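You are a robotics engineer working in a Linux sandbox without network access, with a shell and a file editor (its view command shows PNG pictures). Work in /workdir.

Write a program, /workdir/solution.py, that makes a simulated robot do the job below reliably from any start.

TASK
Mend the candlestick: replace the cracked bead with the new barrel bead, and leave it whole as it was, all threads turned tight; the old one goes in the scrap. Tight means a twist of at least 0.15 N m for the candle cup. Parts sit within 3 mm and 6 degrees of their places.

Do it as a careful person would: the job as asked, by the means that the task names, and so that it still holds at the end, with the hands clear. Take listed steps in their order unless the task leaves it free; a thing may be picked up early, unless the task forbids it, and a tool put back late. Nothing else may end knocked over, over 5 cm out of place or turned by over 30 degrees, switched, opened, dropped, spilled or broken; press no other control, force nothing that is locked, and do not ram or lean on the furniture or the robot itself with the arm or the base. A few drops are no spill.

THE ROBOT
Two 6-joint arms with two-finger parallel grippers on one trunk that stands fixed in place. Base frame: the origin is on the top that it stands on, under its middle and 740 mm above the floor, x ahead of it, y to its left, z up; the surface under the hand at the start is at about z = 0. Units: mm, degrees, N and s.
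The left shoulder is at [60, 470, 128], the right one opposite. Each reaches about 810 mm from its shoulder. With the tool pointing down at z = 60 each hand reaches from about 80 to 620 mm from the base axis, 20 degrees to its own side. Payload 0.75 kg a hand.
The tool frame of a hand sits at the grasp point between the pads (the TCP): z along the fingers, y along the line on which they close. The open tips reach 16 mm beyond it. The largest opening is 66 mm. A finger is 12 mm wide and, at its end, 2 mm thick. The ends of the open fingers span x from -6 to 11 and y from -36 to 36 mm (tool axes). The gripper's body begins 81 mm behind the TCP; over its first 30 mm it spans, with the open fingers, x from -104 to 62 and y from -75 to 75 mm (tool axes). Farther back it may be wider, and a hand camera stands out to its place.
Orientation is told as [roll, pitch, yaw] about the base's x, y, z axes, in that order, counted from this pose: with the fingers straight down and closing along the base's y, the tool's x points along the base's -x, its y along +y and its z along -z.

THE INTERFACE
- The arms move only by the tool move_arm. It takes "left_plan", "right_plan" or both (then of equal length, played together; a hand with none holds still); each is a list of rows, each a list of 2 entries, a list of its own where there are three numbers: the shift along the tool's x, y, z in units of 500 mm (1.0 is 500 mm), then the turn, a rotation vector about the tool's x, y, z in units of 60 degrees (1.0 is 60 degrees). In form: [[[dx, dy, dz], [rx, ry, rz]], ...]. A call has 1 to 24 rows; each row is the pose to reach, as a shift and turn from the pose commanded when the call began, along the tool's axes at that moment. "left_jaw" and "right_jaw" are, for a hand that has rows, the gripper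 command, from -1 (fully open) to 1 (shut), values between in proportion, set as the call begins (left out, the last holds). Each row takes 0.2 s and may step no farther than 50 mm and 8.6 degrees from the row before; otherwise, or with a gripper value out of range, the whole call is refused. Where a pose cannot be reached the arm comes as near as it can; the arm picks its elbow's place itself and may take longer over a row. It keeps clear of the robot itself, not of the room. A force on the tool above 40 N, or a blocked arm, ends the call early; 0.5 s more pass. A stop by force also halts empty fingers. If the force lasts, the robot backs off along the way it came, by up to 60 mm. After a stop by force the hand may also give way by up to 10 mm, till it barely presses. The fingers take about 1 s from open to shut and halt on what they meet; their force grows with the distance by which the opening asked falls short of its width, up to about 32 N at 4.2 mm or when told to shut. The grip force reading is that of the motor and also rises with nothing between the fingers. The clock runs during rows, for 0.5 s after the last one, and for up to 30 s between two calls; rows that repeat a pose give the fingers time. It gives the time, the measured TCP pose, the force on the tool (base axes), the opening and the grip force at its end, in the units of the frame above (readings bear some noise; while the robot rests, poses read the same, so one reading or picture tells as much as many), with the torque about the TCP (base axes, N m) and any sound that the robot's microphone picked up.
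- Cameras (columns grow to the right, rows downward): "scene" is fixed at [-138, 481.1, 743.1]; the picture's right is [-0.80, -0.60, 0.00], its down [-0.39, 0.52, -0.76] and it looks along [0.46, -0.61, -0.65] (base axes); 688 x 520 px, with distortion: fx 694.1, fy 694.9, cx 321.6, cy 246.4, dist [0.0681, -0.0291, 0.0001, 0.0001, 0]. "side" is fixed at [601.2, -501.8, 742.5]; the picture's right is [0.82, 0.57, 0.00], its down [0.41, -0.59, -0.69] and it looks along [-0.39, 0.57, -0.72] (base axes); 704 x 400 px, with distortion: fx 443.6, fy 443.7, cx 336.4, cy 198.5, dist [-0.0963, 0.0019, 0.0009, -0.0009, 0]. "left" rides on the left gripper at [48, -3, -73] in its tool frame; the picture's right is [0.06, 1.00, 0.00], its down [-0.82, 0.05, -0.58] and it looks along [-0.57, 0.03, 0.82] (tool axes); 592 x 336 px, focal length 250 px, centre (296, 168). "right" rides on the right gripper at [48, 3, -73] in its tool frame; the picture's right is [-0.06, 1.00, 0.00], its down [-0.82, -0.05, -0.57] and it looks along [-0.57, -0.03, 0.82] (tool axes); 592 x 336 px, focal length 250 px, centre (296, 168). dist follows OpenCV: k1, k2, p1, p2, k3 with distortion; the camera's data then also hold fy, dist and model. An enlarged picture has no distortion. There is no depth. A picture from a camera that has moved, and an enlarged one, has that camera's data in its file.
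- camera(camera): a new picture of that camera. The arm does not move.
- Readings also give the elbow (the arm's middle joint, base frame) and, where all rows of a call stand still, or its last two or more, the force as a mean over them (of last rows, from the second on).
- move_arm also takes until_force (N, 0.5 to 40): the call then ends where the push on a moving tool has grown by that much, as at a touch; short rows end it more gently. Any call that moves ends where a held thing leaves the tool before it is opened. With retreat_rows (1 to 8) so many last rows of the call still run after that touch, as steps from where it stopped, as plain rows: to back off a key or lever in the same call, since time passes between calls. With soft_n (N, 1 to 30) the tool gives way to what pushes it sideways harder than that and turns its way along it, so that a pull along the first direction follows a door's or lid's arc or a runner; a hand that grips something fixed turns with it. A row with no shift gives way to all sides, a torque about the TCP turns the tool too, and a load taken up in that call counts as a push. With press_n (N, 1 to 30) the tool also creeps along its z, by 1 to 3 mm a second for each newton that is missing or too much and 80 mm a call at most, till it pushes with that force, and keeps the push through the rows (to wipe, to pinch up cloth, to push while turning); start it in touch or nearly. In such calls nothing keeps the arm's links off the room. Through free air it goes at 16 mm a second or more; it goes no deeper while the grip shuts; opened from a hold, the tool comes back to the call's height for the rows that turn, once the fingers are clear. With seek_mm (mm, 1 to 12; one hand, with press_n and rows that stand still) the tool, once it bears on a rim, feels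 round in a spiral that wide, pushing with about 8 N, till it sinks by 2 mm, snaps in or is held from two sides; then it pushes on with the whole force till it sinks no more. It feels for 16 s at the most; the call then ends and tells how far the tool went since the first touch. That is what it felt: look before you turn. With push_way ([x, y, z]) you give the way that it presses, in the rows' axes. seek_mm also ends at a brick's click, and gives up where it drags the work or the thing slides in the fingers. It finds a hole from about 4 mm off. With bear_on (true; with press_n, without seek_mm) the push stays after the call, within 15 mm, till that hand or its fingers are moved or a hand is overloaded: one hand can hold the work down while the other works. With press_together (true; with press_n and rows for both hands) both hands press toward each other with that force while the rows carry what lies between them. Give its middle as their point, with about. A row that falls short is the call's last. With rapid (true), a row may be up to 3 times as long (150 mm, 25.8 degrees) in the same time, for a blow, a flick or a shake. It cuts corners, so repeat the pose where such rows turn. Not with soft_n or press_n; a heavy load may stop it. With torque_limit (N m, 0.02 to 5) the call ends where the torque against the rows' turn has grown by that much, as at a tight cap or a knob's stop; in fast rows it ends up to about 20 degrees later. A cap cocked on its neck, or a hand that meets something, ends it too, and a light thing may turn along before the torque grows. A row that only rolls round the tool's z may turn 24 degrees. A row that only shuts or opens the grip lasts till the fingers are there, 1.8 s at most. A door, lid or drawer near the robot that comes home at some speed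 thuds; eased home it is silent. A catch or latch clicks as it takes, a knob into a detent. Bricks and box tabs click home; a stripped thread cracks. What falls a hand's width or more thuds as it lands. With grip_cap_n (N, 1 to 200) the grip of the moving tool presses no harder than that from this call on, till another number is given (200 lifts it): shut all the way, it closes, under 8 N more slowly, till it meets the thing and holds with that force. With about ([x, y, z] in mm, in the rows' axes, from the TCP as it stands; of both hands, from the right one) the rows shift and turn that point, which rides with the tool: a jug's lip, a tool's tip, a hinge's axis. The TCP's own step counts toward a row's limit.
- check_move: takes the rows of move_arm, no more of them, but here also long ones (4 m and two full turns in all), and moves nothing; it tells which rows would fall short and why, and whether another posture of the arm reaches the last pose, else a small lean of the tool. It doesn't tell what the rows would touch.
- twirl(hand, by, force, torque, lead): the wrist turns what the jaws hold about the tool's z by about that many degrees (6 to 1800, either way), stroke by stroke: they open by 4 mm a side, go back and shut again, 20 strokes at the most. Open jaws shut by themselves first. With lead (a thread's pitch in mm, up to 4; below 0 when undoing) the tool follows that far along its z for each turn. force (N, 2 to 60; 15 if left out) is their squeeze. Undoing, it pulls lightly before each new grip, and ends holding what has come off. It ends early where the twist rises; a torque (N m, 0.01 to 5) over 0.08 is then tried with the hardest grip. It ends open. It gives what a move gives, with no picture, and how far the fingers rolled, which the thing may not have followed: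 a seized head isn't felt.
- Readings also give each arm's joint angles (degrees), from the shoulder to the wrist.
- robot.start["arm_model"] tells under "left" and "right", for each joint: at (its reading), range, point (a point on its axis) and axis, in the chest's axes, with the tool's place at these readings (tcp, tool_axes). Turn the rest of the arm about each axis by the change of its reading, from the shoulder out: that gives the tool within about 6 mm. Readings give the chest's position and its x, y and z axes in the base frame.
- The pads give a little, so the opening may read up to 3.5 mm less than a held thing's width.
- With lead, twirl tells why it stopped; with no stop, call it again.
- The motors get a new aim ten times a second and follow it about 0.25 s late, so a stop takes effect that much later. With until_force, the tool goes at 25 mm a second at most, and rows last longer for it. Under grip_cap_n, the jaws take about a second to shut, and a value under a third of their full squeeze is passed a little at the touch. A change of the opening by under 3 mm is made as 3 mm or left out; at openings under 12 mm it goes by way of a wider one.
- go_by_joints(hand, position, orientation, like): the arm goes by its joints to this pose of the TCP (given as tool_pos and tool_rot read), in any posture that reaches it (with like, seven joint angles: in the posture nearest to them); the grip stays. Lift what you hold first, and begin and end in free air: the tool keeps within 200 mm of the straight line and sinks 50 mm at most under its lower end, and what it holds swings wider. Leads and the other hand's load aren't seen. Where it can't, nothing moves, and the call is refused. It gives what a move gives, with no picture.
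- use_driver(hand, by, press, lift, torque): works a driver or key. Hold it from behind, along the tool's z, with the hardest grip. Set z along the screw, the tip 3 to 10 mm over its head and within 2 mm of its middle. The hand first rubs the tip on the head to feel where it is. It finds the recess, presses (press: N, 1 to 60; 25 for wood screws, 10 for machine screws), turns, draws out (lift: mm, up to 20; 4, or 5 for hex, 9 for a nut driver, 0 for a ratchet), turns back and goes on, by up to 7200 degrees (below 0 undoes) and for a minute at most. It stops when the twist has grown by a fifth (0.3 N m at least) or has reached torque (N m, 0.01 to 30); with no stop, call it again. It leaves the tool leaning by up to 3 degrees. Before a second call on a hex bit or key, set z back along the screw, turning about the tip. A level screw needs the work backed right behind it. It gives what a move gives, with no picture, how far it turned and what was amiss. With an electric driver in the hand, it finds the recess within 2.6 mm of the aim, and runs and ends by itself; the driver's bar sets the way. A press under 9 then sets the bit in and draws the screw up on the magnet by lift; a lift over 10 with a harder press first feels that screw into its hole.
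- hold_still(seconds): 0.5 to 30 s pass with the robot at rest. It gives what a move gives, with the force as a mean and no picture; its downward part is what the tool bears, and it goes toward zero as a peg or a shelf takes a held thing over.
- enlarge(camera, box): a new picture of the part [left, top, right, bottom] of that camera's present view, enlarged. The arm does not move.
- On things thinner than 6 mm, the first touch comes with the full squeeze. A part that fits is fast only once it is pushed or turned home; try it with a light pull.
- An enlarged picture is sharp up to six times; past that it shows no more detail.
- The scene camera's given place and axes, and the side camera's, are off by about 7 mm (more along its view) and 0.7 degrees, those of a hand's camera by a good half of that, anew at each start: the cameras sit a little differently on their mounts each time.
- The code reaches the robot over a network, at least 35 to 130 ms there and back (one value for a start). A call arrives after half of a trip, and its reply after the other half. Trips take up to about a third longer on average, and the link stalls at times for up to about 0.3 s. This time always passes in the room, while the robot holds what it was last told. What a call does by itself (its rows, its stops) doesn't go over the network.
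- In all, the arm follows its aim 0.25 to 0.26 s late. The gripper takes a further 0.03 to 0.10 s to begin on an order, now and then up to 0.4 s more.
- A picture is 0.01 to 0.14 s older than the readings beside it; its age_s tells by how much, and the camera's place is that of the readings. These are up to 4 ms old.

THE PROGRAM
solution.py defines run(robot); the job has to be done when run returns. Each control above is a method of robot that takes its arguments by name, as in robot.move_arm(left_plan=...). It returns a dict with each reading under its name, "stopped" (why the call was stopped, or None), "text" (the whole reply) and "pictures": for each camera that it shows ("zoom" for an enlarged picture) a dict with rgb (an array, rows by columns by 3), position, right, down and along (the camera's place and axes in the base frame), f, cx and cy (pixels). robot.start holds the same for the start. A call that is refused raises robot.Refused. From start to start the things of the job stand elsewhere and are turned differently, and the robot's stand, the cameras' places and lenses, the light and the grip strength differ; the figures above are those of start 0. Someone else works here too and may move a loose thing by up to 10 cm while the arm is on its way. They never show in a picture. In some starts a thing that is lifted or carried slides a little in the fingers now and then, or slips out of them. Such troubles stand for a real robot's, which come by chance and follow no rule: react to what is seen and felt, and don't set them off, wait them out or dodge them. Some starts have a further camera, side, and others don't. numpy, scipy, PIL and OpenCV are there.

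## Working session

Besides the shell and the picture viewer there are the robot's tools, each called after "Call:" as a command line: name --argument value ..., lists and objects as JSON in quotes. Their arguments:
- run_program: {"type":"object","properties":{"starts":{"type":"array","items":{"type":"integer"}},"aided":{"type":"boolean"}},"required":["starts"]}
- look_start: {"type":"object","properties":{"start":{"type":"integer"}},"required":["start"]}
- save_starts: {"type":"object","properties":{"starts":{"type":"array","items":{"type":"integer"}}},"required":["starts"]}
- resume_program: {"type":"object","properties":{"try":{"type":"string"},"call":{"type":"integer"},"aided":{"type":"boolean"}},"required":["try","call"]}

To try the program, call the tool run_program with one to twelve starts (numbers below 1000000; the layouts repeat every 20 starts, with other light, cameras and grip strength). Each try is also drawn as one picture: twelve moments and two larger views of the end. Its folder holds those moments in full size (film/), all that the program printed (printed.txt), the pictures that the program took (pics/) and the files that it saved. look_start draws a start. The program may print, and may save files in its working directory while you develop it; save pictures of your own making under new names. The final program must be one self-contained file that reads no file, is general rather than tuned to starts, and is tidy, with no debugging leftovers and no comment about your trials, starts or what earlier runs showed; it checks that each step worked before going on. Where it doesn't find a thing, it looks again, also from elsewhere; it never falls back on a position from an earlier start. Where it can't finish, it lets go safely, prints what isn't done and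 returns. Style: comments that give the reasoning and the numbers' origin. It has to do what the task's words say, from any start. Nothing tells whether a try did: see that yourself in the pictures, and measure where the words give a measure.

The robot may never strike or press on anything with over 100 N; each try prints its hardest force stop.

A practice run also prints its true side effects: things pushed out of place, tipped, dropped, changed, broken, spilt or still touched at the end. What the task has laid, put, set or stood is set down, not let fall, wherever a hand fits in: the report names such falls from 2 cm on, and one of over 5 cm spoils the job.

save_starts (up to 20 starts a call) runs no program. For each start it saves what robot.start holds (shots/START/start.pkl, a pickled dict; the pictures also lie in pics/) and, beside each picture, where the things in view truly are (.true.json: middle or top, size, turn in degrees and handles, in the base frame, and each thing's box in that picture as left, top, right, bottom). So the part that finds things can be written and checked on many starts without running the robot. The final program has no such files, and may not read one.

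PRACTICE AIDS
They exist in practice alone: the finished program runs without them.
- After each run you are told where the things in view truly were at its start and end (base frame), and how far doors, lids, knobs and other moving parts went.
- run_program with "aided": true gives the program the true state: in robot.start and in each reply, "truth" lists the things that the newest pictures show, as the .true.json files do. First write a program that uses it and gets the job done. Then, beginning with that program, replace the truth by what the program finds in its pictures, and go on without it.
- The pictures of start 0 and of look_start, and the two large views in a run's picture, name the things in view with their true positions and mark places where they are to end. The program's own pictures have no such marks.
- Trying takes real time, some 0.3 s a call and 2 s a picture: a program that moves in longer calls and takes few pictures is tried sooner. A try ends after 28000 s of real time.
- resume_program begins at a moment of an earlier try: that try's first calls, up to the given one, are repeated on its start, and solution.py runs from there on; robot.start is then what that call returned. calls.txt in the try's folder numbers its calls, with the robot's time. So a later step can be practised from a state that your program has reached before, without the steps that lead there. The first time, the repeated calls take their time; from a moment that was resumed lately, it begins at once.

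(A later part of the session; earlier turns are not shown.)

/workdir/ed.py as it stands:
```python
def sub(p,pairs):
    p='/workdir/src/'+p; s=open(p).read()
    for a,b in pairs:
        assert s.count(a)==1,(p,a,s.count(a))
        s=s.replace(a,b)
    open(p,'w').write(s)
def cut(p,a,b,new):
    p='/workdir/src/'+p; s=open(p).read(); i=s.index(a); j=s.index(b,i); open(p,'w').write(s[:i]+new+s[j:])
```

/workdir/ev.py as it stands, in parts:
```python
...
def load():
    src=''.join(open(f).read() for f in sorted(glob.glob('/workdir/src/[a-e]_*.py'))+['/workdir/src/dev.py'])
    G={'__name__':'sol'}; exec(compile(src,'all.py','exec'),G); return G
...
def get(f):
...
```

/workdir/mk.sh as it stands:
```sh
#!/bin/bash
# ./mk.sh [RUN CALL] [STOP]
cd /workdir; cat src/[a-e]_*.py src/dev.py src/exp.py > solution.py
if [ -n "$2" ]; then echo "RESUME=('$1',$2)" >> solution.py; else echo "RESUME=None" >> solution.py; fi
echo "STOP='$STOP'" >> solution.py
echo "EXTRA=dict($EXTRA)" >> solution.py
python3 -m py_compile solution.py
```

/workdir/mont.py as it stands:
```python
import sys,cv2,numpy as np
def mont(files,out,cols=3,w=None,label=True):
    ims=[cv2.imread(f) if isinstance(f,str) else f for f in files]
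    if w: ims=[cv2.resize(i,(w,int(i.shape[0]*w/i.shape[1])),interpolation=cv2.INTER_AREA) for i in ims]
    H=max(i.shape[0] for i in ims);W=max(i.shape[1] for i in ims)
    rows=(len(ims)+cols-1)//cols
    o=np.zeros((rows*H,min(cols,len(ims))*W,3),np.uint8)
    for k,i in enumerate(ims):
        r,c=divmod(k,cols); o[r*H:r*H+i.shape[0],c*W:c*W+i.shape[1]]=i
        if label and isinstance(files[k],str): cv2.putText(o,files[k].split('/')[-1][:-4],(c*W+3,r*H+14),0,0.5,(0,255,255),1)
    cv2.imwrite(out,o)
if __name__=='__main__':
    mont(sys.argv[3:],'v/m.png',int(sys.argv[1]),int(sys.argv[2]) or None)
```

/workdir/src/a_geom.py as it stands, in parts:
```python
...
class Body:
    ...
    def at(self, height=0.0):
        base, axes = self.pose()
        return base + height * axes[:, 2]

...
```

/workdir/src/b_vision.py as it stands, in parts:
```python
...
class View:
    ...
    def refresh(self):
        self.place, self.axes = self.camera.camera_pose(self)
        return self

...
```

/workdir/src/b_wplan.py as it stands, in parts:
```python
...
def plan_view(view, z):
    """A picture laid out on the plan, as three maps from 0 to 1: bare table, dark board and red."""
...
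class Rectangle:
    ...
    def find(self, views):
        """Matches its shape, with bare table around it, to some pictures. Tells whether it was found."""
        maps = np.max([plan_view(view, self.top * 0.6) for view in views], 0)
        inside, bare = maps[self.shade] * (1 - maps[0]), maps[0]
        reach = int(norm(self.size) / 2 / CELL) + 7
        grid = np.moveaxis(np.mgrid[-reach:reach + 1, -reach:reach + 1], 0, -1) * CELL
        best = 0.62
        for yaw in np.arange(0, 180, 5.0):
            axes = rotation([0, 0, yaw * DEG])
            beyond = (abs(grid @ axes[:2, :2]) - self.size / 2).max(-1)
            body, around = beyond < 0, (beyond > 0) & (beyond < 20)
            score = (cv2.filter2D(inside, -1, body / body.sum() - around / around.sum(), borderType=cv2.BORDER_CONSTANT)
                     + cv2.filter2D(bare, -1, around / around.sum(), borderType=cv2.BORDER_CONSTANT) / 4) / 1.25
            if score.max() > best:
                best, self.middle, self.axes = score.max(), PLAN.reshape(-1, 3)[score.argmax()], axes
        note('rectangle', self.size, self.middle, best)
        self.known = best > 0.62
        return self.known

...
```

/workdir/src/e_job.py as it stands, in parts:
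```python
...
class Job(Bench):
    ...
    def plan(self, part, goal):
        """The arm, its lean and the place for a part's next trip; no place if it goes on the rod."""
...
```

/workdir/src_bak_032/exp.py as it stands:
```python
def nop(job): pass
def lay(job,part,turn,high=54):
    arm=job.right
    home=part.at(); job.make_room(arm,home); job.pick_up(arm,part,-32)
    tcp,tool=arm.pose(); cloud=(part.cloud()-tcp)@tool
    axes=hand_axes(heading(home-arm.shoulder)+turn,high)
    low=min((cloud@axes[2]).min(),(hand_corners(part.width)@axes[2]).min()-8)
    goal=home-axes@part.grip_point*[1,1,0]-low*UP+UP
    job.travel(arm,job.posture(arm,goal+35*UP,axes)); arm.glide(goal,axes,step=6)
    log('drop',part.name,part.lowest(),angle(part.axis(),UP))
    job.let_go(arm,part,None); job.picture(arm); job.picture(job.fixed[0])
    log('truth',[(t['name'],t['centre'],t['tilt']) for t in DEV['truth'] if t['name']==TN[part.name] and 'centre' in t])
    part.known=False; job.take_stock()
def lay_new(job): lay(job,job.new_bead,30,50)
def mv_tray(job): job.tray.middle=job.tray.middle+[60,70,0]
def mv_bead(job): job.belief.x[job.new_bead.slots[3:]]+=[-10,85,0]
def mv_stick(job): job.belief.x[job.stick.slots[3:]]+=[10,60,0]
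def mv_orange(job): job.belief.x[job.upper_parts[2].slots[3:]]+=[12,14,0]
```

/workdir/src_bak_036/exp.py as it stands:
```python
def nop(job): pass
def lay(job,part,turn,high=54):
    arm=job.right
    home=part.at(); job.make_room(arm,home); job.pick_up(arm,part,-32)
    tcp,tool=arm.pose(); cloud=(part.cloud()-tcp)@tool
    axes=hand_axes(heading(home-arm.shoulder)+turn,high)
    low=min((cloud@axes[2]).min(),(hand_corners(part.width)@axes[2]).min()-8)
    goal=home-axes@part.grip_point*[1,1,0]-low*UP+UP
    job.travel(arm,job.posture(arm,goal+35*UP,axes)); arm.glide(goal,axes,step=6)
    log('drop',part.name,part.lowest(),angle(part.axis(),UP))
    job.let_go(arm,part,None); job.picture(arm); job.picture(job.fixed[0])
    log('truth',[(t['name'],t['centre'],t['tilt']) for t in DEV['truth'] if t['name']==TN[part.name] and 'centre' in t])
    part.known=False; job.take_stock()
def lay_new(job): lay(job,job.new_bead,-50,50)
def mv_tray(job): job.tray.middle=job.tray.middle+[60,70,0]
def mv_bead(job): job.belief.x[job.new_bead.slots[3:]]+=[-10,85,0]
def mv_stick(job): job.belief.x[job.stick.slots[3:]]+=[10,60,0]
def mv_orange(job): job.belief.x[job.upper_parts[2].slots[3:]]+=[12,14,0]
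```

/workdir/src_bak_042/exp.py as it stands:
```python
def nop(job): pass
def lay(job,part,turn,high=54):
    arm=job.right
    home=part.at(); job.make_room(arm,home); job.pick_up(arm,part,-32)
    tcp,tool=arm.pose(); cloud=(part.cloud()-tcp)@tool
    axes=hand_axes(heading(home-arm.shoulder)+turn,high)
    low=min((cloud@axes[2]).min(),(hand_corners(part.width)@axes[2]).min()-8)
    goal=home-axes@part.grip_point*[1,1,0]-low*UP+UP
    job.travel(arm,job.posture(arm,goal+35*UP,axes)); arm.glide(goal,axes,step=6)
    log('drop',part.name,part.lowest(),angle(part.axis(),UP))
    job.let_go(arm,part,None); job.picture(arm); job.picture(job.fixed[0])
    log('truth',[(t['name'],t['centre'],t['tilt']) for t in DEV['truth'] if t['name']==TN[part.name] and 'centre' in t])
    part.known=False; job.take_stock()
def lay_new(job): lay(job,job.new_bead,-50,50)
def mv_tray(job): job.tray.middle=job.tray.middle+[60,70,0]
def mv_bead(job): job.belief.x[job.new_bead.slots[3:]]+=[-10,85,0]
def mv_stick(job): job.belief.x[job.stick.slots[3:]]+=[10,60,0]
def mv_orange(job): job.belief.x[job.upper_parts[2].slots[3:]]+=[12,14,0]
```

View /workdir/v/m.png

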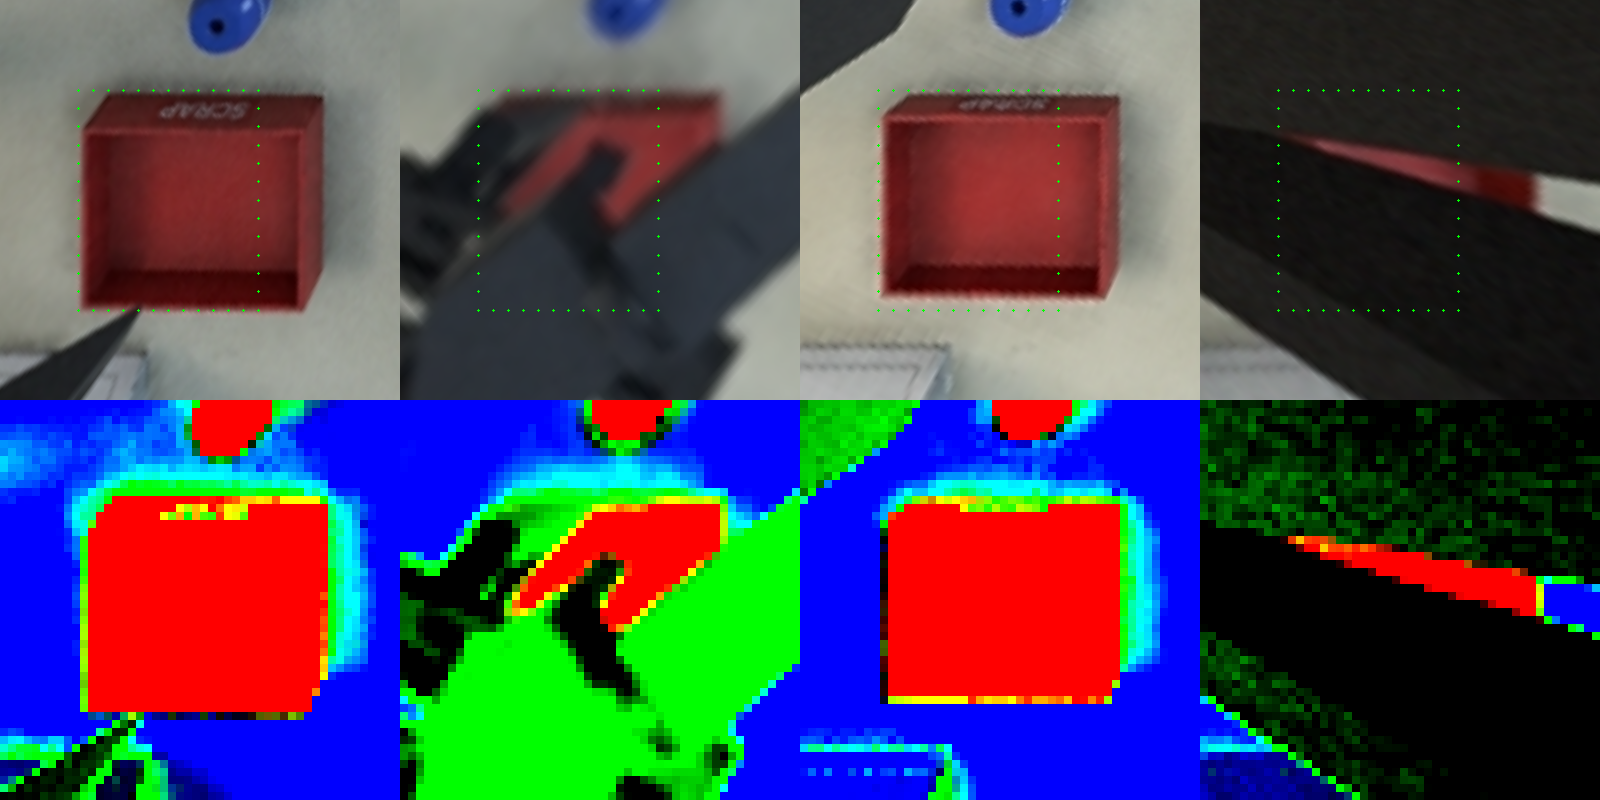

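```bash
cd /workdir && cat > t29.py <<'E'
import ev,glob,sys,json,os,re,numpy as np,cv2
G=ev.G; last={}
def note(k,*a):
    if k=='rectangle': last['s']=a[2]
G['note']=note
for run in sorted(glob.glob('runs/02[67]_*')+glob.glob('runs/034_*')+glob.glob('runs/040_*')+['runs/045_start100']):
    cks=sorted(int(f[:-4]) for f in os.listdir(run+'/ck') if f[:-4]!='0')
    job,_,d=G['_U'](open(run+'/ck/%d.pkl'%cks[0],'rb')).load()
    names=sorted(os.path.basename(f)[:-4] for f in glob.glob(run+'/pics/*.png') if 'zoom' not in f)
    names=[n for n in names if int(n[:3])>(190 if '045' in run else 5)][:len(job.fixed)+2]
    views=[]
    for n in names:
        cam=[c for c in job.fixed+job.arms if c.name==n[4:]][0]; cam.__dict__.setdefault('gains',np.ones(3))
        f=run+'/pics/'+n; p=json.load(open(f+'.json')); p['rgb']=cv2.imread(f+'.png')[:,:,::-1]; views.append(G['View'](p,cam).refresh())
    st=int(run.split('start')[1]); T={}
    for f in glob.glob('shots/%d/pics/*.true.json'%(5000+st%20)):
        j=json.load(open(f))
        for t in (j if isinstance(j,list) else j.get('things',[])): T[t['name']]=t
    off=job.stick.at()[:2]-np.array(T['green ball bead']['centre'][:2])
    out=[]
    for r,t in ((job.tray,T.get('scrap tray') or T.get('scrap')),(job.board,T['bead board'])):
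        r.find(views); c=np.array((t.get('centre') or t.get('top'))[:2])
        out.append('%s e%s yaw%4d s%.2f'%(r.name[:5],np.round(r.middle[:2]-off-c).astype(int),(G['heading'](r.axes[:,0])-t['yaw']+90)%180-90,last['s']))
    print(run[5:],*out,sep='\t')
E
python3 t29.py > v/old.txt; python3 - <<'E'
from ed import *
sub('b_wplan.py',[("""        maps = np.max([plan_view(view, self.top * 0.6) for view in views], 0)
        inside, bare = maps[self.shade] * (1 - maps[0]), maps[0]
""","""        # Seen aslant, its sides smear it out on the plan. Its footprint is what it covers at both its levels.
        maps = np.array([[plan_view(view, z) for z in (0, self.top)] for view in views])
        bare = maps[:, :, 0].max((0, 1))
        inside = maps[:, :, self.shade].min(1).max(0) * (1 - bare)
""")])
E
python3 t29.py > v/new.txt; paste v/old.txt <(cut -f2- v/new.txt)
```

```text
026_start22	scrap e[-5  4] yaw   4 s0.78	board e[ 0 -1] yaw -90 s0.96	scrap e[-1  0] yaw  -1 s0.95	board e[ 0 -1] yaw -90 s0.95
026_start26	scrap e[1 2] yaw  -3 s0.84	board e[0 1] yaw -90 s0.96	scrap e[1 2] yaw  -3 s0.95	board e[0 1] yaw -90 s0.94
026_start33	scrap e[-3 -5] yaw  -1 s0.77	board e[-5 -1] yaw -90 s0.96	scrap e[1 3] yaw  -1 s0.92	board e[-5 -1] yaw -90 s0.93
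026_start39	scrap e[1 0] yaw  -1 s0.80	board e[-3  2] yaw -90 s0.99	scrap e[1 0] yaw  -1 s0.97	board e[-3  2] yaw -90 s0.96
027_start20	scrap e[ 2 -3] yaw   0 s0.84	board e[-1  0] yaw -90 s0.99	scrap e[-2  1] yaw   0 s0.94	board e[-1  0] yaw -90 s0.96
027_start25	scrap e[-1  2] yaw   0 s0.77	board e[0 1] yaw -90 s0.85	scrap e[-1  2] yaw   0 s0.92	board e[0 1] yaw -90 s0.82
027_start30	scrap e[0 0] yaw   0 s0.80	board e[-3 -1] yaw -90 s0.96	scrap e[0 0] yaw   0 s0.93	board e[-3  3] yaw -90 s0.93
027_start31	scrap e[-2 -2] yaw   3 s0.77	board e[2 0] yaw -90 s0.98	scrap e[-2  2] yaw   3 s0.93	board e[2 0] yaw -90 s0.95Traceback (most recent call last):
  File "/workdir/t29.py", line 21, in <module>
    for r,t in ((job.tray,T.get('scrap tray') or T.get('scrap')),(job.board,T['bead board'])):
                                                                            ~^^^^^^^^^^^^^^
KeyError: 'bead board'
Traceback (most recent call last):
  File "/workdir/t29.py", line 21, in <module>
    for r,t in ((job.tray,T.get('scrap tray') or T.get('scrap')),(job.board,T['bead board'])):
                                                                            ~^^^^^^^^^^^^^^
KeyError: 'bead board'
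```

```bash
cd /workdir && sed -i "s/T\['bead board'\])/T.get('bead board') or dict(centre=np.array(T['green ball bead']['centre'])+[-5,-215,0],yaw=-90))/" t29.py && python3 t29.py > v/new.txt; cp src/b_wplan.py v/keep.py; cp src_bak_042/b_wplan.py src/; python3 t29.py > v/old.txt; cp v/keep.py src/b_wplan.py; paste v/old.txt <(cut -f2- v/new.txt) | tail -n +9
```

```text
Traceback (most recent call last):
  File "/workdir/t29.py", line 22, in <module>
    r.find(views); c=np.array((t.get('centre') or t.get('top'))[:2])
                               ^^^^^^^^^^^^^^^^^^^^^^^^^^^^^^^
ValueError: The truth value of an array with more than one element is ambiguous. Use a.any() or a.all()
Traceback (most recent call last):
  File "/workdir/t29.py", line 22, in <module>
    r.find(views); c=np.array((t.get('centre') or t.get('top'))[:2])
                               ^^^^^^^^^^^^^^^^^^^^^^^^^^^^^^^
ValueError: The truth value of an array with more than one element is ambiguous. Use a.any() or a.all()
```

```bash
cd /workdir && sed -i "s/c=np.array((t.get('centre') or t.get('top'))\[:2\])/c=np.array(t.get('centre',t.get('top'))[:2])/" t29.py && python3 t29.py > v/new.txt; cp src/b_wplan.py v/keep.py; cp src_bak_042/b_wplan.py src/; python3 t29.py > v/old.txt; cp v/keep.py src/b_wplan.py; paste v/old.txt <(cut -f2- v/new.txt) | tail -n +9; grep -c "both its levels" src/b_wplan.py
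```

```text
027_start36	scrap e[ 1 -1] yaw   4 s0.82	board e[-1 -2] yaw -90 s0.98	scrap e[1 3] yaw  -1 s0.95	board e[-1  2] yaw -90 s0.96
027_start38	scrap e[-2 -2] yaw   3 s0.76	board e[-2  0] yaw -90 s1.00	scrap e[-2 -2] yaw  -2 s0.93	board e[-2  0] yaw -90 s0.98
034_start41	scrap e[-2 -1] yaw   0 s0.85	board e[-1 -2] yaw -90 s0.98	scrap e[-2 -1] yaw   0 s0.95	board e[-1 -2] yaw -90 s0.98
034_start43	scrap e[-4 16] yaw -90 s0.74	board e[-1  2] yaw -90 s0.99	scrap e[0 0] yaw   0 s0.96	board e[-1  2] yaw -90 s0.98
034_start47	scrap e[-2 17] yaw -90 s0.75	board e[3 0] yaw -90 s0.94	scrap e[-2  1] yaw   0 s0.95	board e[3 0] yaw -90 s0.93
034_start48	scrap e[-3  3] yaw  -3 s0.80	board e[-1  0] yaw -90 s0.95	scrap e[-3 -1] yaw   2 s0.93	board e[-1  0] yaw -90 s0.93
034_start52	scrap e[2 3] yaw  -5 s0.79	board e[-5 -2] yaw -90 s0.92	scrap e[2 3] yaw   0 s0.96	board e[-5  2] yaw -90 s0.91
034_start54	scrap e[-2 -3] yaw   2 s0.76	board e[ 2 -3] yaw -90 s0.98	scrap e[-2  1] yaw   2 s0.97	board e[ 2 -3] yaw -90 s0.97
034_start55	scrap e[ 2 -1] yaw   2 s0.74	board e[-3  0] yaw -90 s0.99	scrap e[ 2 -1] yaw   2 s0.94	board e[-3  0] yaw -90 s0.97
034_start57	scrap e[0 1] yaw  -1 s0.83	board e[-4  2] yaw -90 s0.98	scrap e[0 1] yaw  -1 s0.95	board e[-4  2] yaw -90 s0.96
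040_start68	scrap e[-2 -2] yaw   2 s0.76	board e[ 0 -1] yaw -90 s0.96	scrap e[-2  2] yaw  -3 s0.94	board e[ 0 -1] yaw -90 s0.92
040_start72	scrap e[0 3] yaw   0 s0.76	board e[ 1 -2] yaw -90 s0.96	scrap e[ 0 -1] yaw   0 s0.95	board e[ 1 -2] yaw -90 s0.95
040_start74	scrap e[-4 -1] yaw   2 s0.78	board e[ 0 -1] yaw -90 s1.00	scrap e[-4 -1] yaw   2 s0.96	board e[ 0 -1] yaw -90 s0.99
040_start80	scrap e[ 2 -3] yaw   0 s0.81	board e[-1  0] yaw -90 s0.99	scrap e[-2  1] yaw   0 s0.92	board e[-1  0] yaw -90 s0.96
040_start84	scrap e[-1  5] yaw  -1 s0.81	board e[ 0 -1] yaw -90 s0.97	scrap e[-1  1] yaw  -1 s0.96	board e[ 0 -1] yaw -90 s0.95
045_start100	scrap e[-4 16] yaw -90 s0.74	board e[ 1 -1] yaw -90 s0.92	scrap e[0 0] yaw   0 s0.95	board e[1 3] yaw -90 s0.90
1
```

```bash
cd /workdir && awk '$2>340 && $2<740 && $4!="move_arm"{printf "%s:%s:%s ",$1,int($2),substr($4,1,3)}' runs/041_start92/calls.txt; echo; ls runs/041_start92/pics/*.png | sed 's/.*\///;s/.png//' | awk -F_ '$1>235 && $1<470' | tr '\n' ' '
```

```text
223:341:enl 224:341:enl 227:348:enl 231:353:enl 232:353:enl 233:353:enl 234:353:enl 235:353:cam 236:353:cam 237:353:cam 238:354:cam 239:354:enl 240:354:enl 243:359:enl 244:359:enl 247:369:enl 248:369:enl 251:374:enl 252:375:enl 255:384:enl 256:384:enl 259:389:enl 260:389:enl 263:402:enl 264:403:enl 267:408:enl 268:408:enl 271:421:enl 272:421:enl 275:427:enl 276:427:enl 279:436:enl 280:436:enl 282:438:enl 283:438:enl 285:440:enl 286:440:enl 289:447:enl 290:447:enl 293:456:enl 294:457:enl 297:464:enl 298:464:enl 303:477:cam 304:477:cam 305:477:cam 306:477:cam 309:482:enl 310:482:enl 313:488:enl 314:488:enl 317:498:enl 318:498:enl 321:503:enl 322:503:enl 325:516:enl 326:516:enl 329:522:enl 330:522:enl 333:531:enl 334:531:enl 337:537:enl 338:537:enl 341:545:enl 342:545:enl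 344:548:enl 345:548:enl 347:550:enl 348:550:enl 351:557:enl 352:557:enl 355:567:enl 356:567:enl 358:570:enl 359:570:enl 361:576:enl 362:576:enl 364:580:enl 365:580:enl 369:593:cam 370:594:cam 371:594:cam 372:594:cam 375:601:enl 376:601:enl 379:606:enl 380:606:enl 383:617:enl 384:617:enl 387:622:enl 388:622:enl 391:633:enl 392:633:enl 395:638:enl 396:638:enl 399:654:enl 400:654:enl 403:660:enl 404:660:enl 407:669:enl 408:669:enl 411:676:enl 412:676:enl 415:685:enl 416:685:enl 418:688:enl 419:688:enl 421:694:enl 422:694:enl 424:698:enl 425:698:enl 427:704:enl 428:704:enl 430:708:enl 431:708:enl 435:720:cam 436:720:cam 437:720:cam 438:720:cam 441:725:enl 442:725:enl 445:731:enl 446:731:enl 
243_zoom 247_zoom 248_zoom 253_zoom 254_zoom 260_zoom 261_zoom 264_zoom 268_zoom 269_zoom 270_zoom 271_zoom 272_scene 273_side 274_left 275_right 276_zoom 277_zoom 280_zoom 281_zoom 284_zoom 285_zoom 289_zoom 290_zoom 293_zoom 294_zoom 297_zoom 298_zoom 302_zoom 303_zoom 306_zoom 307_zoom 310_zoom 311_zoom 315_zoom 316_zoom 319_zoom 320_zoom 322_zoom 323_zoom 325_zoom 326_zoom 330_zoom 331_zoom 334_zoom 335_zoom 338_zoom 339_zoom 345_scene 346_side 347_left 348_right 351_zoom 352_zoom 355_zoom 356_zoom 359_zoom 360_zoom 364_zoom 365_zoom 368_zoom 369_zoom 372_zoom 373_zoom 377_zoom 378_zoom 381_zoom 382_zoom 385_zoom 386_zoom 388_zoom 389_zoom 391_zoom 392_zoom 395_zoom 396_zoom 400_zoom 401_zoom 403_zoom 404_zoom 406_zoom 407_zoom 409_zoom 410_zoom 415_scene 416_side 417_left 418_right 421_zoom 422_zoom 425_zoom 426_zoom 429_zoom 430_zoom 433_zoom 434_zoom 438_zoom 439_zoom 442_zoom 443_zoom 446_zoom 447_zoom 450_zoom 451_zoom 455_zoom 456_zoom 459_zoom 460_zoom 463_zoom 464_zoom 466_zoom 467_zoom 469_zoom 
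```

```bash
cd /workdir && p=runs/041_start92/pics; python3 mont.py 6 315 $p/264_zoom.png $p/272_scene.png $p/273_side.png $p/274_left.png $p/275_right.png $(ls $p/*zoom.png | awk -F/ '{split($NF,a,"_"); if (a[1]+0>=276 && a[1]+0<=339) print $0}' | awk 'NR%4==1 || NR%4==3') $p/345_scene.png $p/347_left.png $p/348_right.png $p/417_left.png $p/418_right.png $(ls $p/*.png | awk -F/ '{split($NF,a,"_"); if (a[1]+0>=478 && a[1]+0<=505) print $0}' | head -10)
```

```text
(no output)
```

View /workdir/v/m.png

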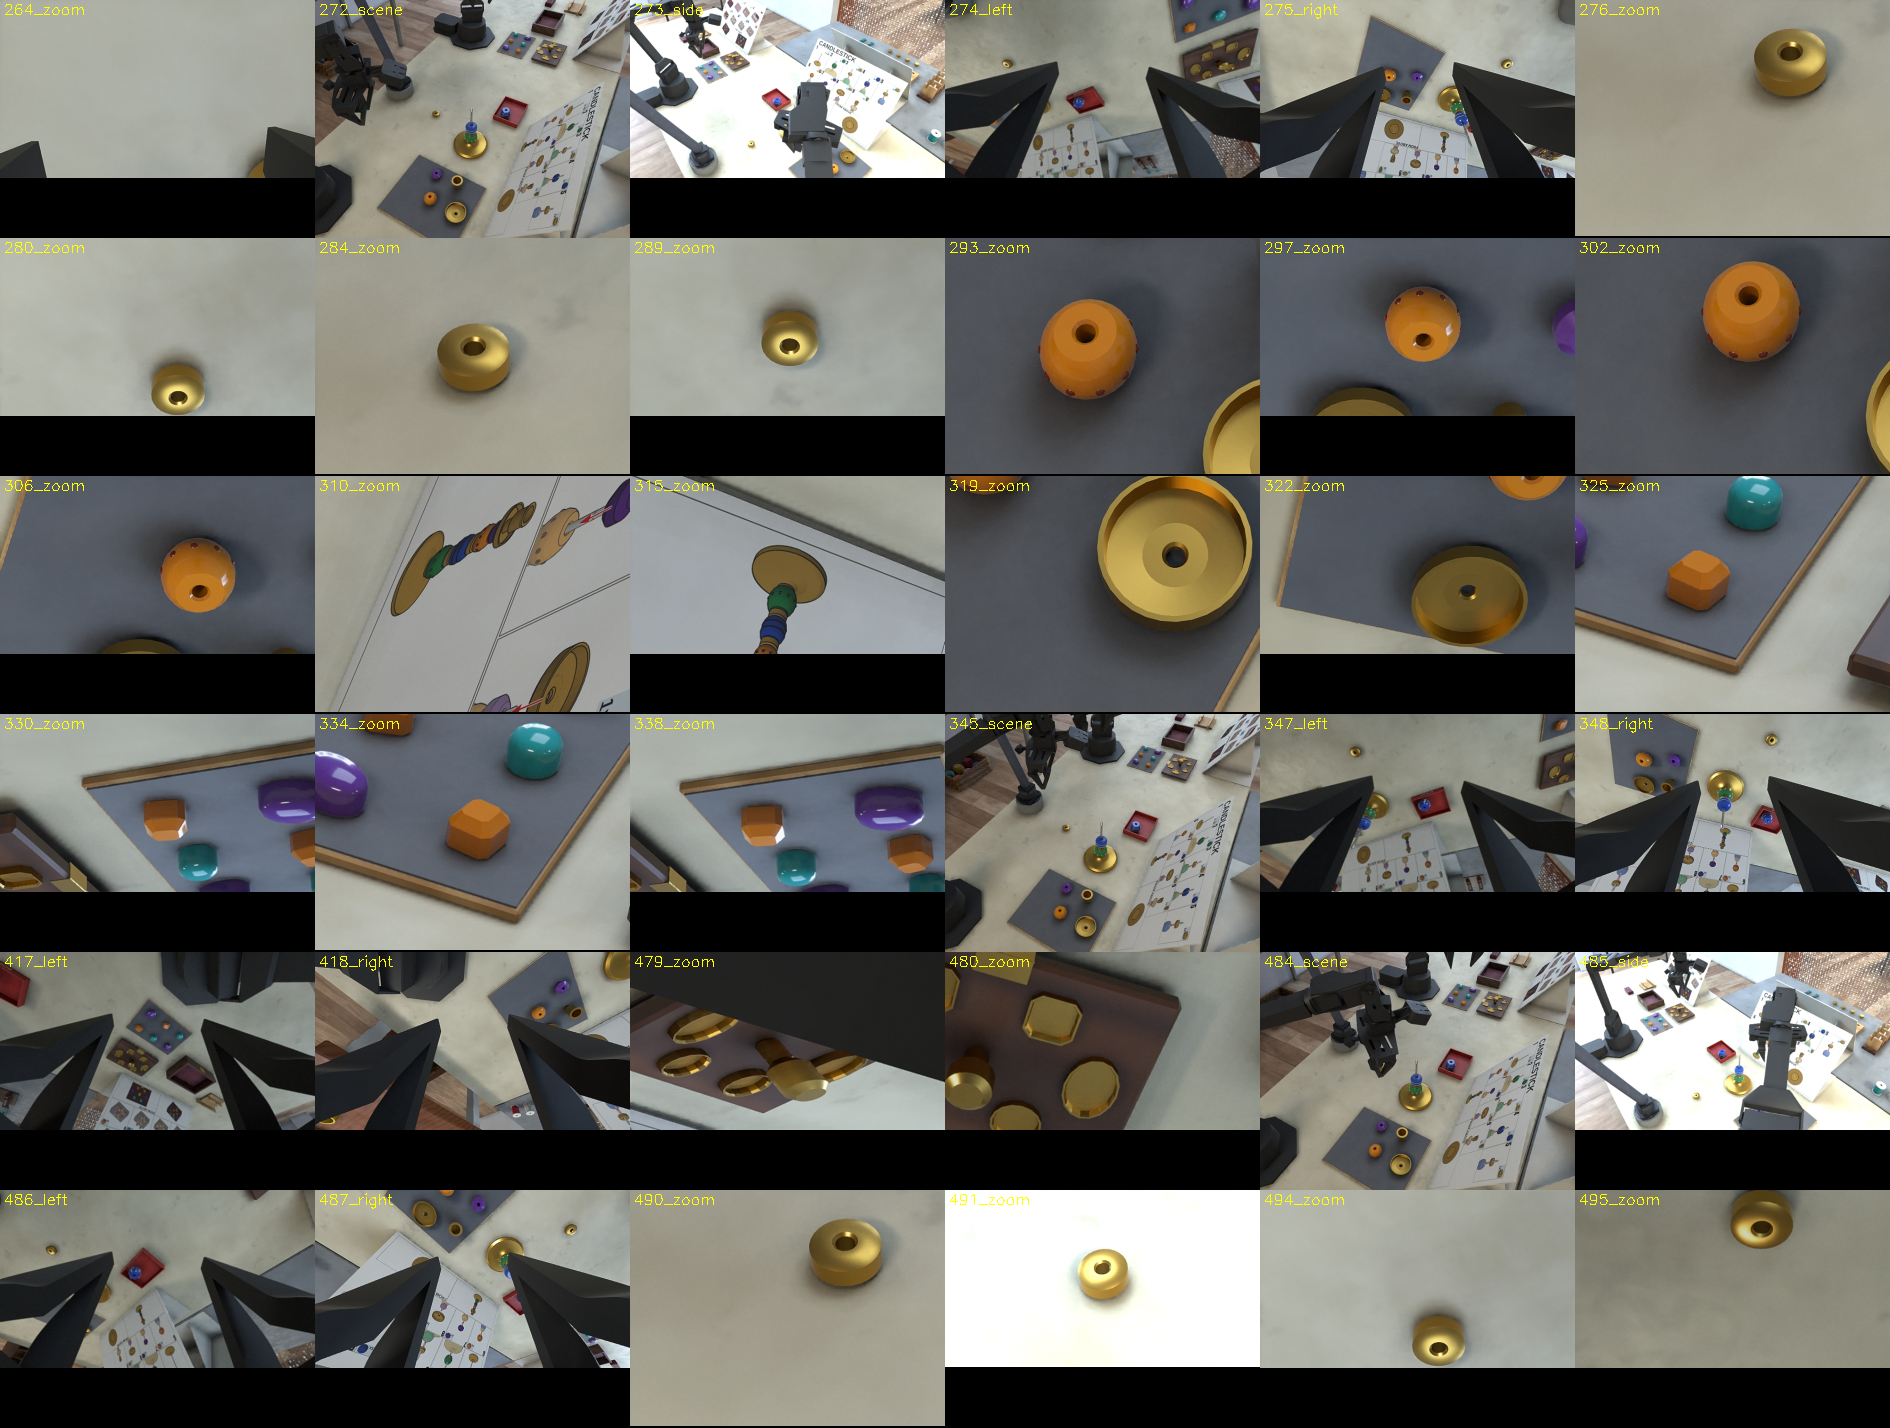

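```bash
cd /workdir && ./mk.sh
```

```text
(no output)
```

Call:
run_program --starts '[92,94,214]' --aided true

```text
start 92: the program ran to its end; ended at 937 s after 632 calls; force stops 0; side effects: none; picture: runs/048_start92/film.png
truly, at the start (base frame, mm): green ball bead middle [355.0, -90.0, 46.0], turned -90.0 degrees; brass spacer middle [355.0, -90.0, 68.0], turned -90.0 degrees; barrel bead middle [321.0, 113.0, 15.0], turned -103.0 degrees; brass spacer middle [355.0, -90.0, 110.0], turned -90.0 degrees; orange ball bead middle [355.0, -90.0, 129.0], turned -90.0 degrees; purple cone bead middle [355.0, -90.0, 153.0], turned -90.0 degrees; drip pan middle [355.0, -90.0, 170.0], turned -90.0 degrees; candle cup middle [355.0, -90.0, 188.0], turned -90.0 degrees; cracked bead middle [355.0, -90.0, 89.0], turned -90.0 degrees; scrap top [415.0, 110.0, 4.0], turned -90.0 degrees; scrap tray middle [415.0, 110.0, 11.0], turned -90.0 degrees; candlestick foot middle [355.0, -90.0, 88.0], turned -90.0 degrees; bead board middle [350.0, -305.0, 3.0], turned -90.0 degrees; leaflet middle [604.0, -127.0, 133.0], turned -87.0 degrees; oval stone middle [243.0, 452.0, 14.0], turned -112.0 degrees; square stone middle [303.0, 452.0, 13.0], turned -101.0 degrees
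truly, at the end (base frame, mm): green ball bead middle [355.0, -90.0, 46.0], turned -90.0 degrees; brass spacer middle [355.0, -90.0, 68.0], turned -90.0 degrees; barrel bead middle [355.0, -89.0, 89.0], turned -97.0 degrees; brass spacer middle [356.0, -90.0, 110.0], turned -38.0 degrees; orange ball bead middle [356.0, -90.0, 129.0], turned -92.0 degrees; purple cone bead middle [356.0, -89.0, 153.0], turned -92.0 degrees; drip pan middle [355.0, -89.0, 170.0], turned -93.0 degrees; candle cup middle [355.0, -90.0, 188.0], turned -119.0 degrees; cracked bead middle [412.0, 104.0, 19.0], turned -114.0 degrees; scrap top [416.0, 107.0, 4.0], turned -90.0 degrees; oval stone middle [243.0, 452.0, 14.0], turned -112.0 degrees; bead board middle [350.0, -305.0, 3.0], turned -90.0 degrees; square stone middle [303.0, 452.0, 13.0], turned -101.0 degrees; square stone middle [243.0, 510.0, 13.0], turned -73.0 degrees; stone board middle [273.0, 510.0, 3.0], turned -90.0 degrees; round stone middle [303.0, 510.0, 14.0], turned -90.0 degrees
Setback in "put on the new bead": the new bead is not where it was
Setback in "put on the spacer": the spacer is not where it was
Setback in "check the work": the cracked bead is not seen in the scrap
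Giving up: the cracked bead was not found.
Not done: the work is not checked.
done 937.2 133

start 94: the program ran to its end; ended at 1658 s after 957 calls; force stops 0; side effects: none; picture: runs/048_start94/film.png
truly, at the start (base frame, mm): green ball bead middle [355.0, 10.0, 46.0], turned -90.0 degrees; brass spacer middle [355.0, 10.0, 68.0], turned -90.0 degrees; barrel bead middle [221.0, 190.0, 15.0], turned 93.0 degrees; brass spacer middle [355.0, 10.0, 110.0], turned -90.0 degrees; orange ball bead middle [355.0, 10.0, 129.0], turned -90.0 degrees; purple cone bead middle [355.0, 10.0, 153.0], turned -90.0 degrees; drip pan middle [355.0, 10.0, 170.0], turned -90.0 degrees; candle cup middle [355.0, 10.0, 188.0], turned -90.0 degrees; cracked bead middle [355.0, 10.0, 89.0], turned -90.0 degrees; scrap top [386.0, 175.0, 4.0], turned 178.0 degrees; scrap tray middle [386.0, 175.0, 11.0], turned 178.0 degrees; candlestick foot middle [355.0, 10.0, 88.0], turned -90.0 degrees; bead board middle [350.0, -205.0, 3.0], turned -90.0 degrees; leaflet middle [592.0, 15.0, 133.0], turned -90.0 degrees
truly, at the end (base frame, mm): green ball bead middle [358.0, 12.0, 46.0], turned -87.0 degrees; brass spacer middle [358.0, 12.0, 68.0], turned -87.0 degrees; barrel bead middle [359.0, 12.0, 89.0], turned 74.0 degrees; brass spacer middle [359.0, 13.0, 110.0], turned -90.0 degrees; orange ball bead middle [359.0, 13.0, 129.0], turned -85.0 degrees; purple cone bead middle [358.0, 13.0, 153.0], turned -88.0 degrees; drip pan middle [359.0, 13.0, 170.0], turned -88.0 degrees; candle cup middle [358.0, 12.0, 188.0], turned -28.0 degrees; cracked bead middle [388.0, 174.0, 19.0], turned -84.0 degrees; scrap top [386.0, 175.0, 4.0], turned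 178.0 degrees; bead board middle [350.0, -205.0, 3.0], turned -90.0 degrees; scrap tray middle [386.0, 175.0, 11.0], turned 178.0 degrees; oval stone middle [243.0, 552.0, 14.0], turned -112.0 degrees; square stone middle [303.0, 552.0, 13.0], turned -101.0 degrees; square stone middle [243.0, 610.0, 13.0], turned -73.0 degrees; stone board middle [273.0, 610.0, 3.0], turned -90.0 degrees
Setback in "unscrew the candle cup": the cup does not come loose
Setback in "put on the orange bead": the orange bead is not where it was
The candlestick is mended.
done 1658.0 138

start 214: the program ran to its end; ended at 1087 s after 726 calls; force stops 0; side effects: none; picture: runs/048_start214/film.png
truly, at the start (base frame, mm): green ball bead middle [355.0, 10.0, 46.0], turned -90.0 degrees; brass spacer middle [355.0, 10.0, 68.0], turned -90.0 degrees; barrel bead middle [221.0, 190.0, 15.0], turned 93.0 degrees; brass spacer middle [355.0, 10.0, 110.0], turned -90.0 degrees; orange ball bead middle [355.0, 10.0, 129.0], turned -90.0 degrees; purple cone bead middle [355.0, 10.0, 153.0], turned -90.0 degrees; drip pan middle [355.0, 10.0, 170.0], turned -90.0 degrees; candle cup middle [355.0, 10.0, 188.0], turned -90.0 degrees; cracked bead middle [355.0, 10.0, 89.0], turned -90.0 degrees; scrap top [386.0, 175.0, 4.0], turned 178.0 degrees; scrap tray middle [386.0, 175.0, 11.0], turned 178.0 degrees; candlestick foot middle [355.0, 10.0, 88.0], turned -90.0 degrees; bead board middle [350.0, -205.0, 3.0], turned -90.0 degrees; leaflet middle [592.0, 15.0, 133.0], turned -90.0 degrees
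truly, at the end (base frame, mm): green ball bead middle [355.0, 13.0, 46.0], turned -91.0 degrees; brass spacer middle [356.0, 13.0, 68.0], turned -92.0 degrees; barrel bead middle [356.0, 13.0, 89.0], turned 72.0 degrees; brass spacer middle [356.0, 13.0, 110.0], turned -91.0 degrees; orange ball bead middle [356.0, 13.0, 129.0], turned -92.0 degrees; purple cone bead middle [356.0, 13.0, 153.0], turned -92.0 degrees; drip pan middle [356.0, 12.0, 170.0], turned -92.0 degrees; candle cup middle [355.0, 13.0, 188.0], turned 17.0 degrees; cracked bead middle [387.0, 173.0, 19.0], turned -85.0 degrees; scrap top [386.0, 175.0, 4.0], turned 178.0 degrees; bead board middle [350.0, -204.0, 3.0], turned -90.0 degrees; scrap tray middle [386.0, 175.0, 11.0], turned 178.0 degrees; oval stone middle [243.0, 552.0, 14.0], turned -112.0 degrees; square stone middle [303.0, 552.0, 13.0], turned -101.0 degrees; square stone middle [243.0, 610.0, 13.0], turned -73.0 degrees; stone board middle [273.0, 610.0, 3.0], turned -90.0 degrees
Setback in "screw the candle cup tight": the cup does not get tight
The candlestick is mended.
done 1087.0 72
```

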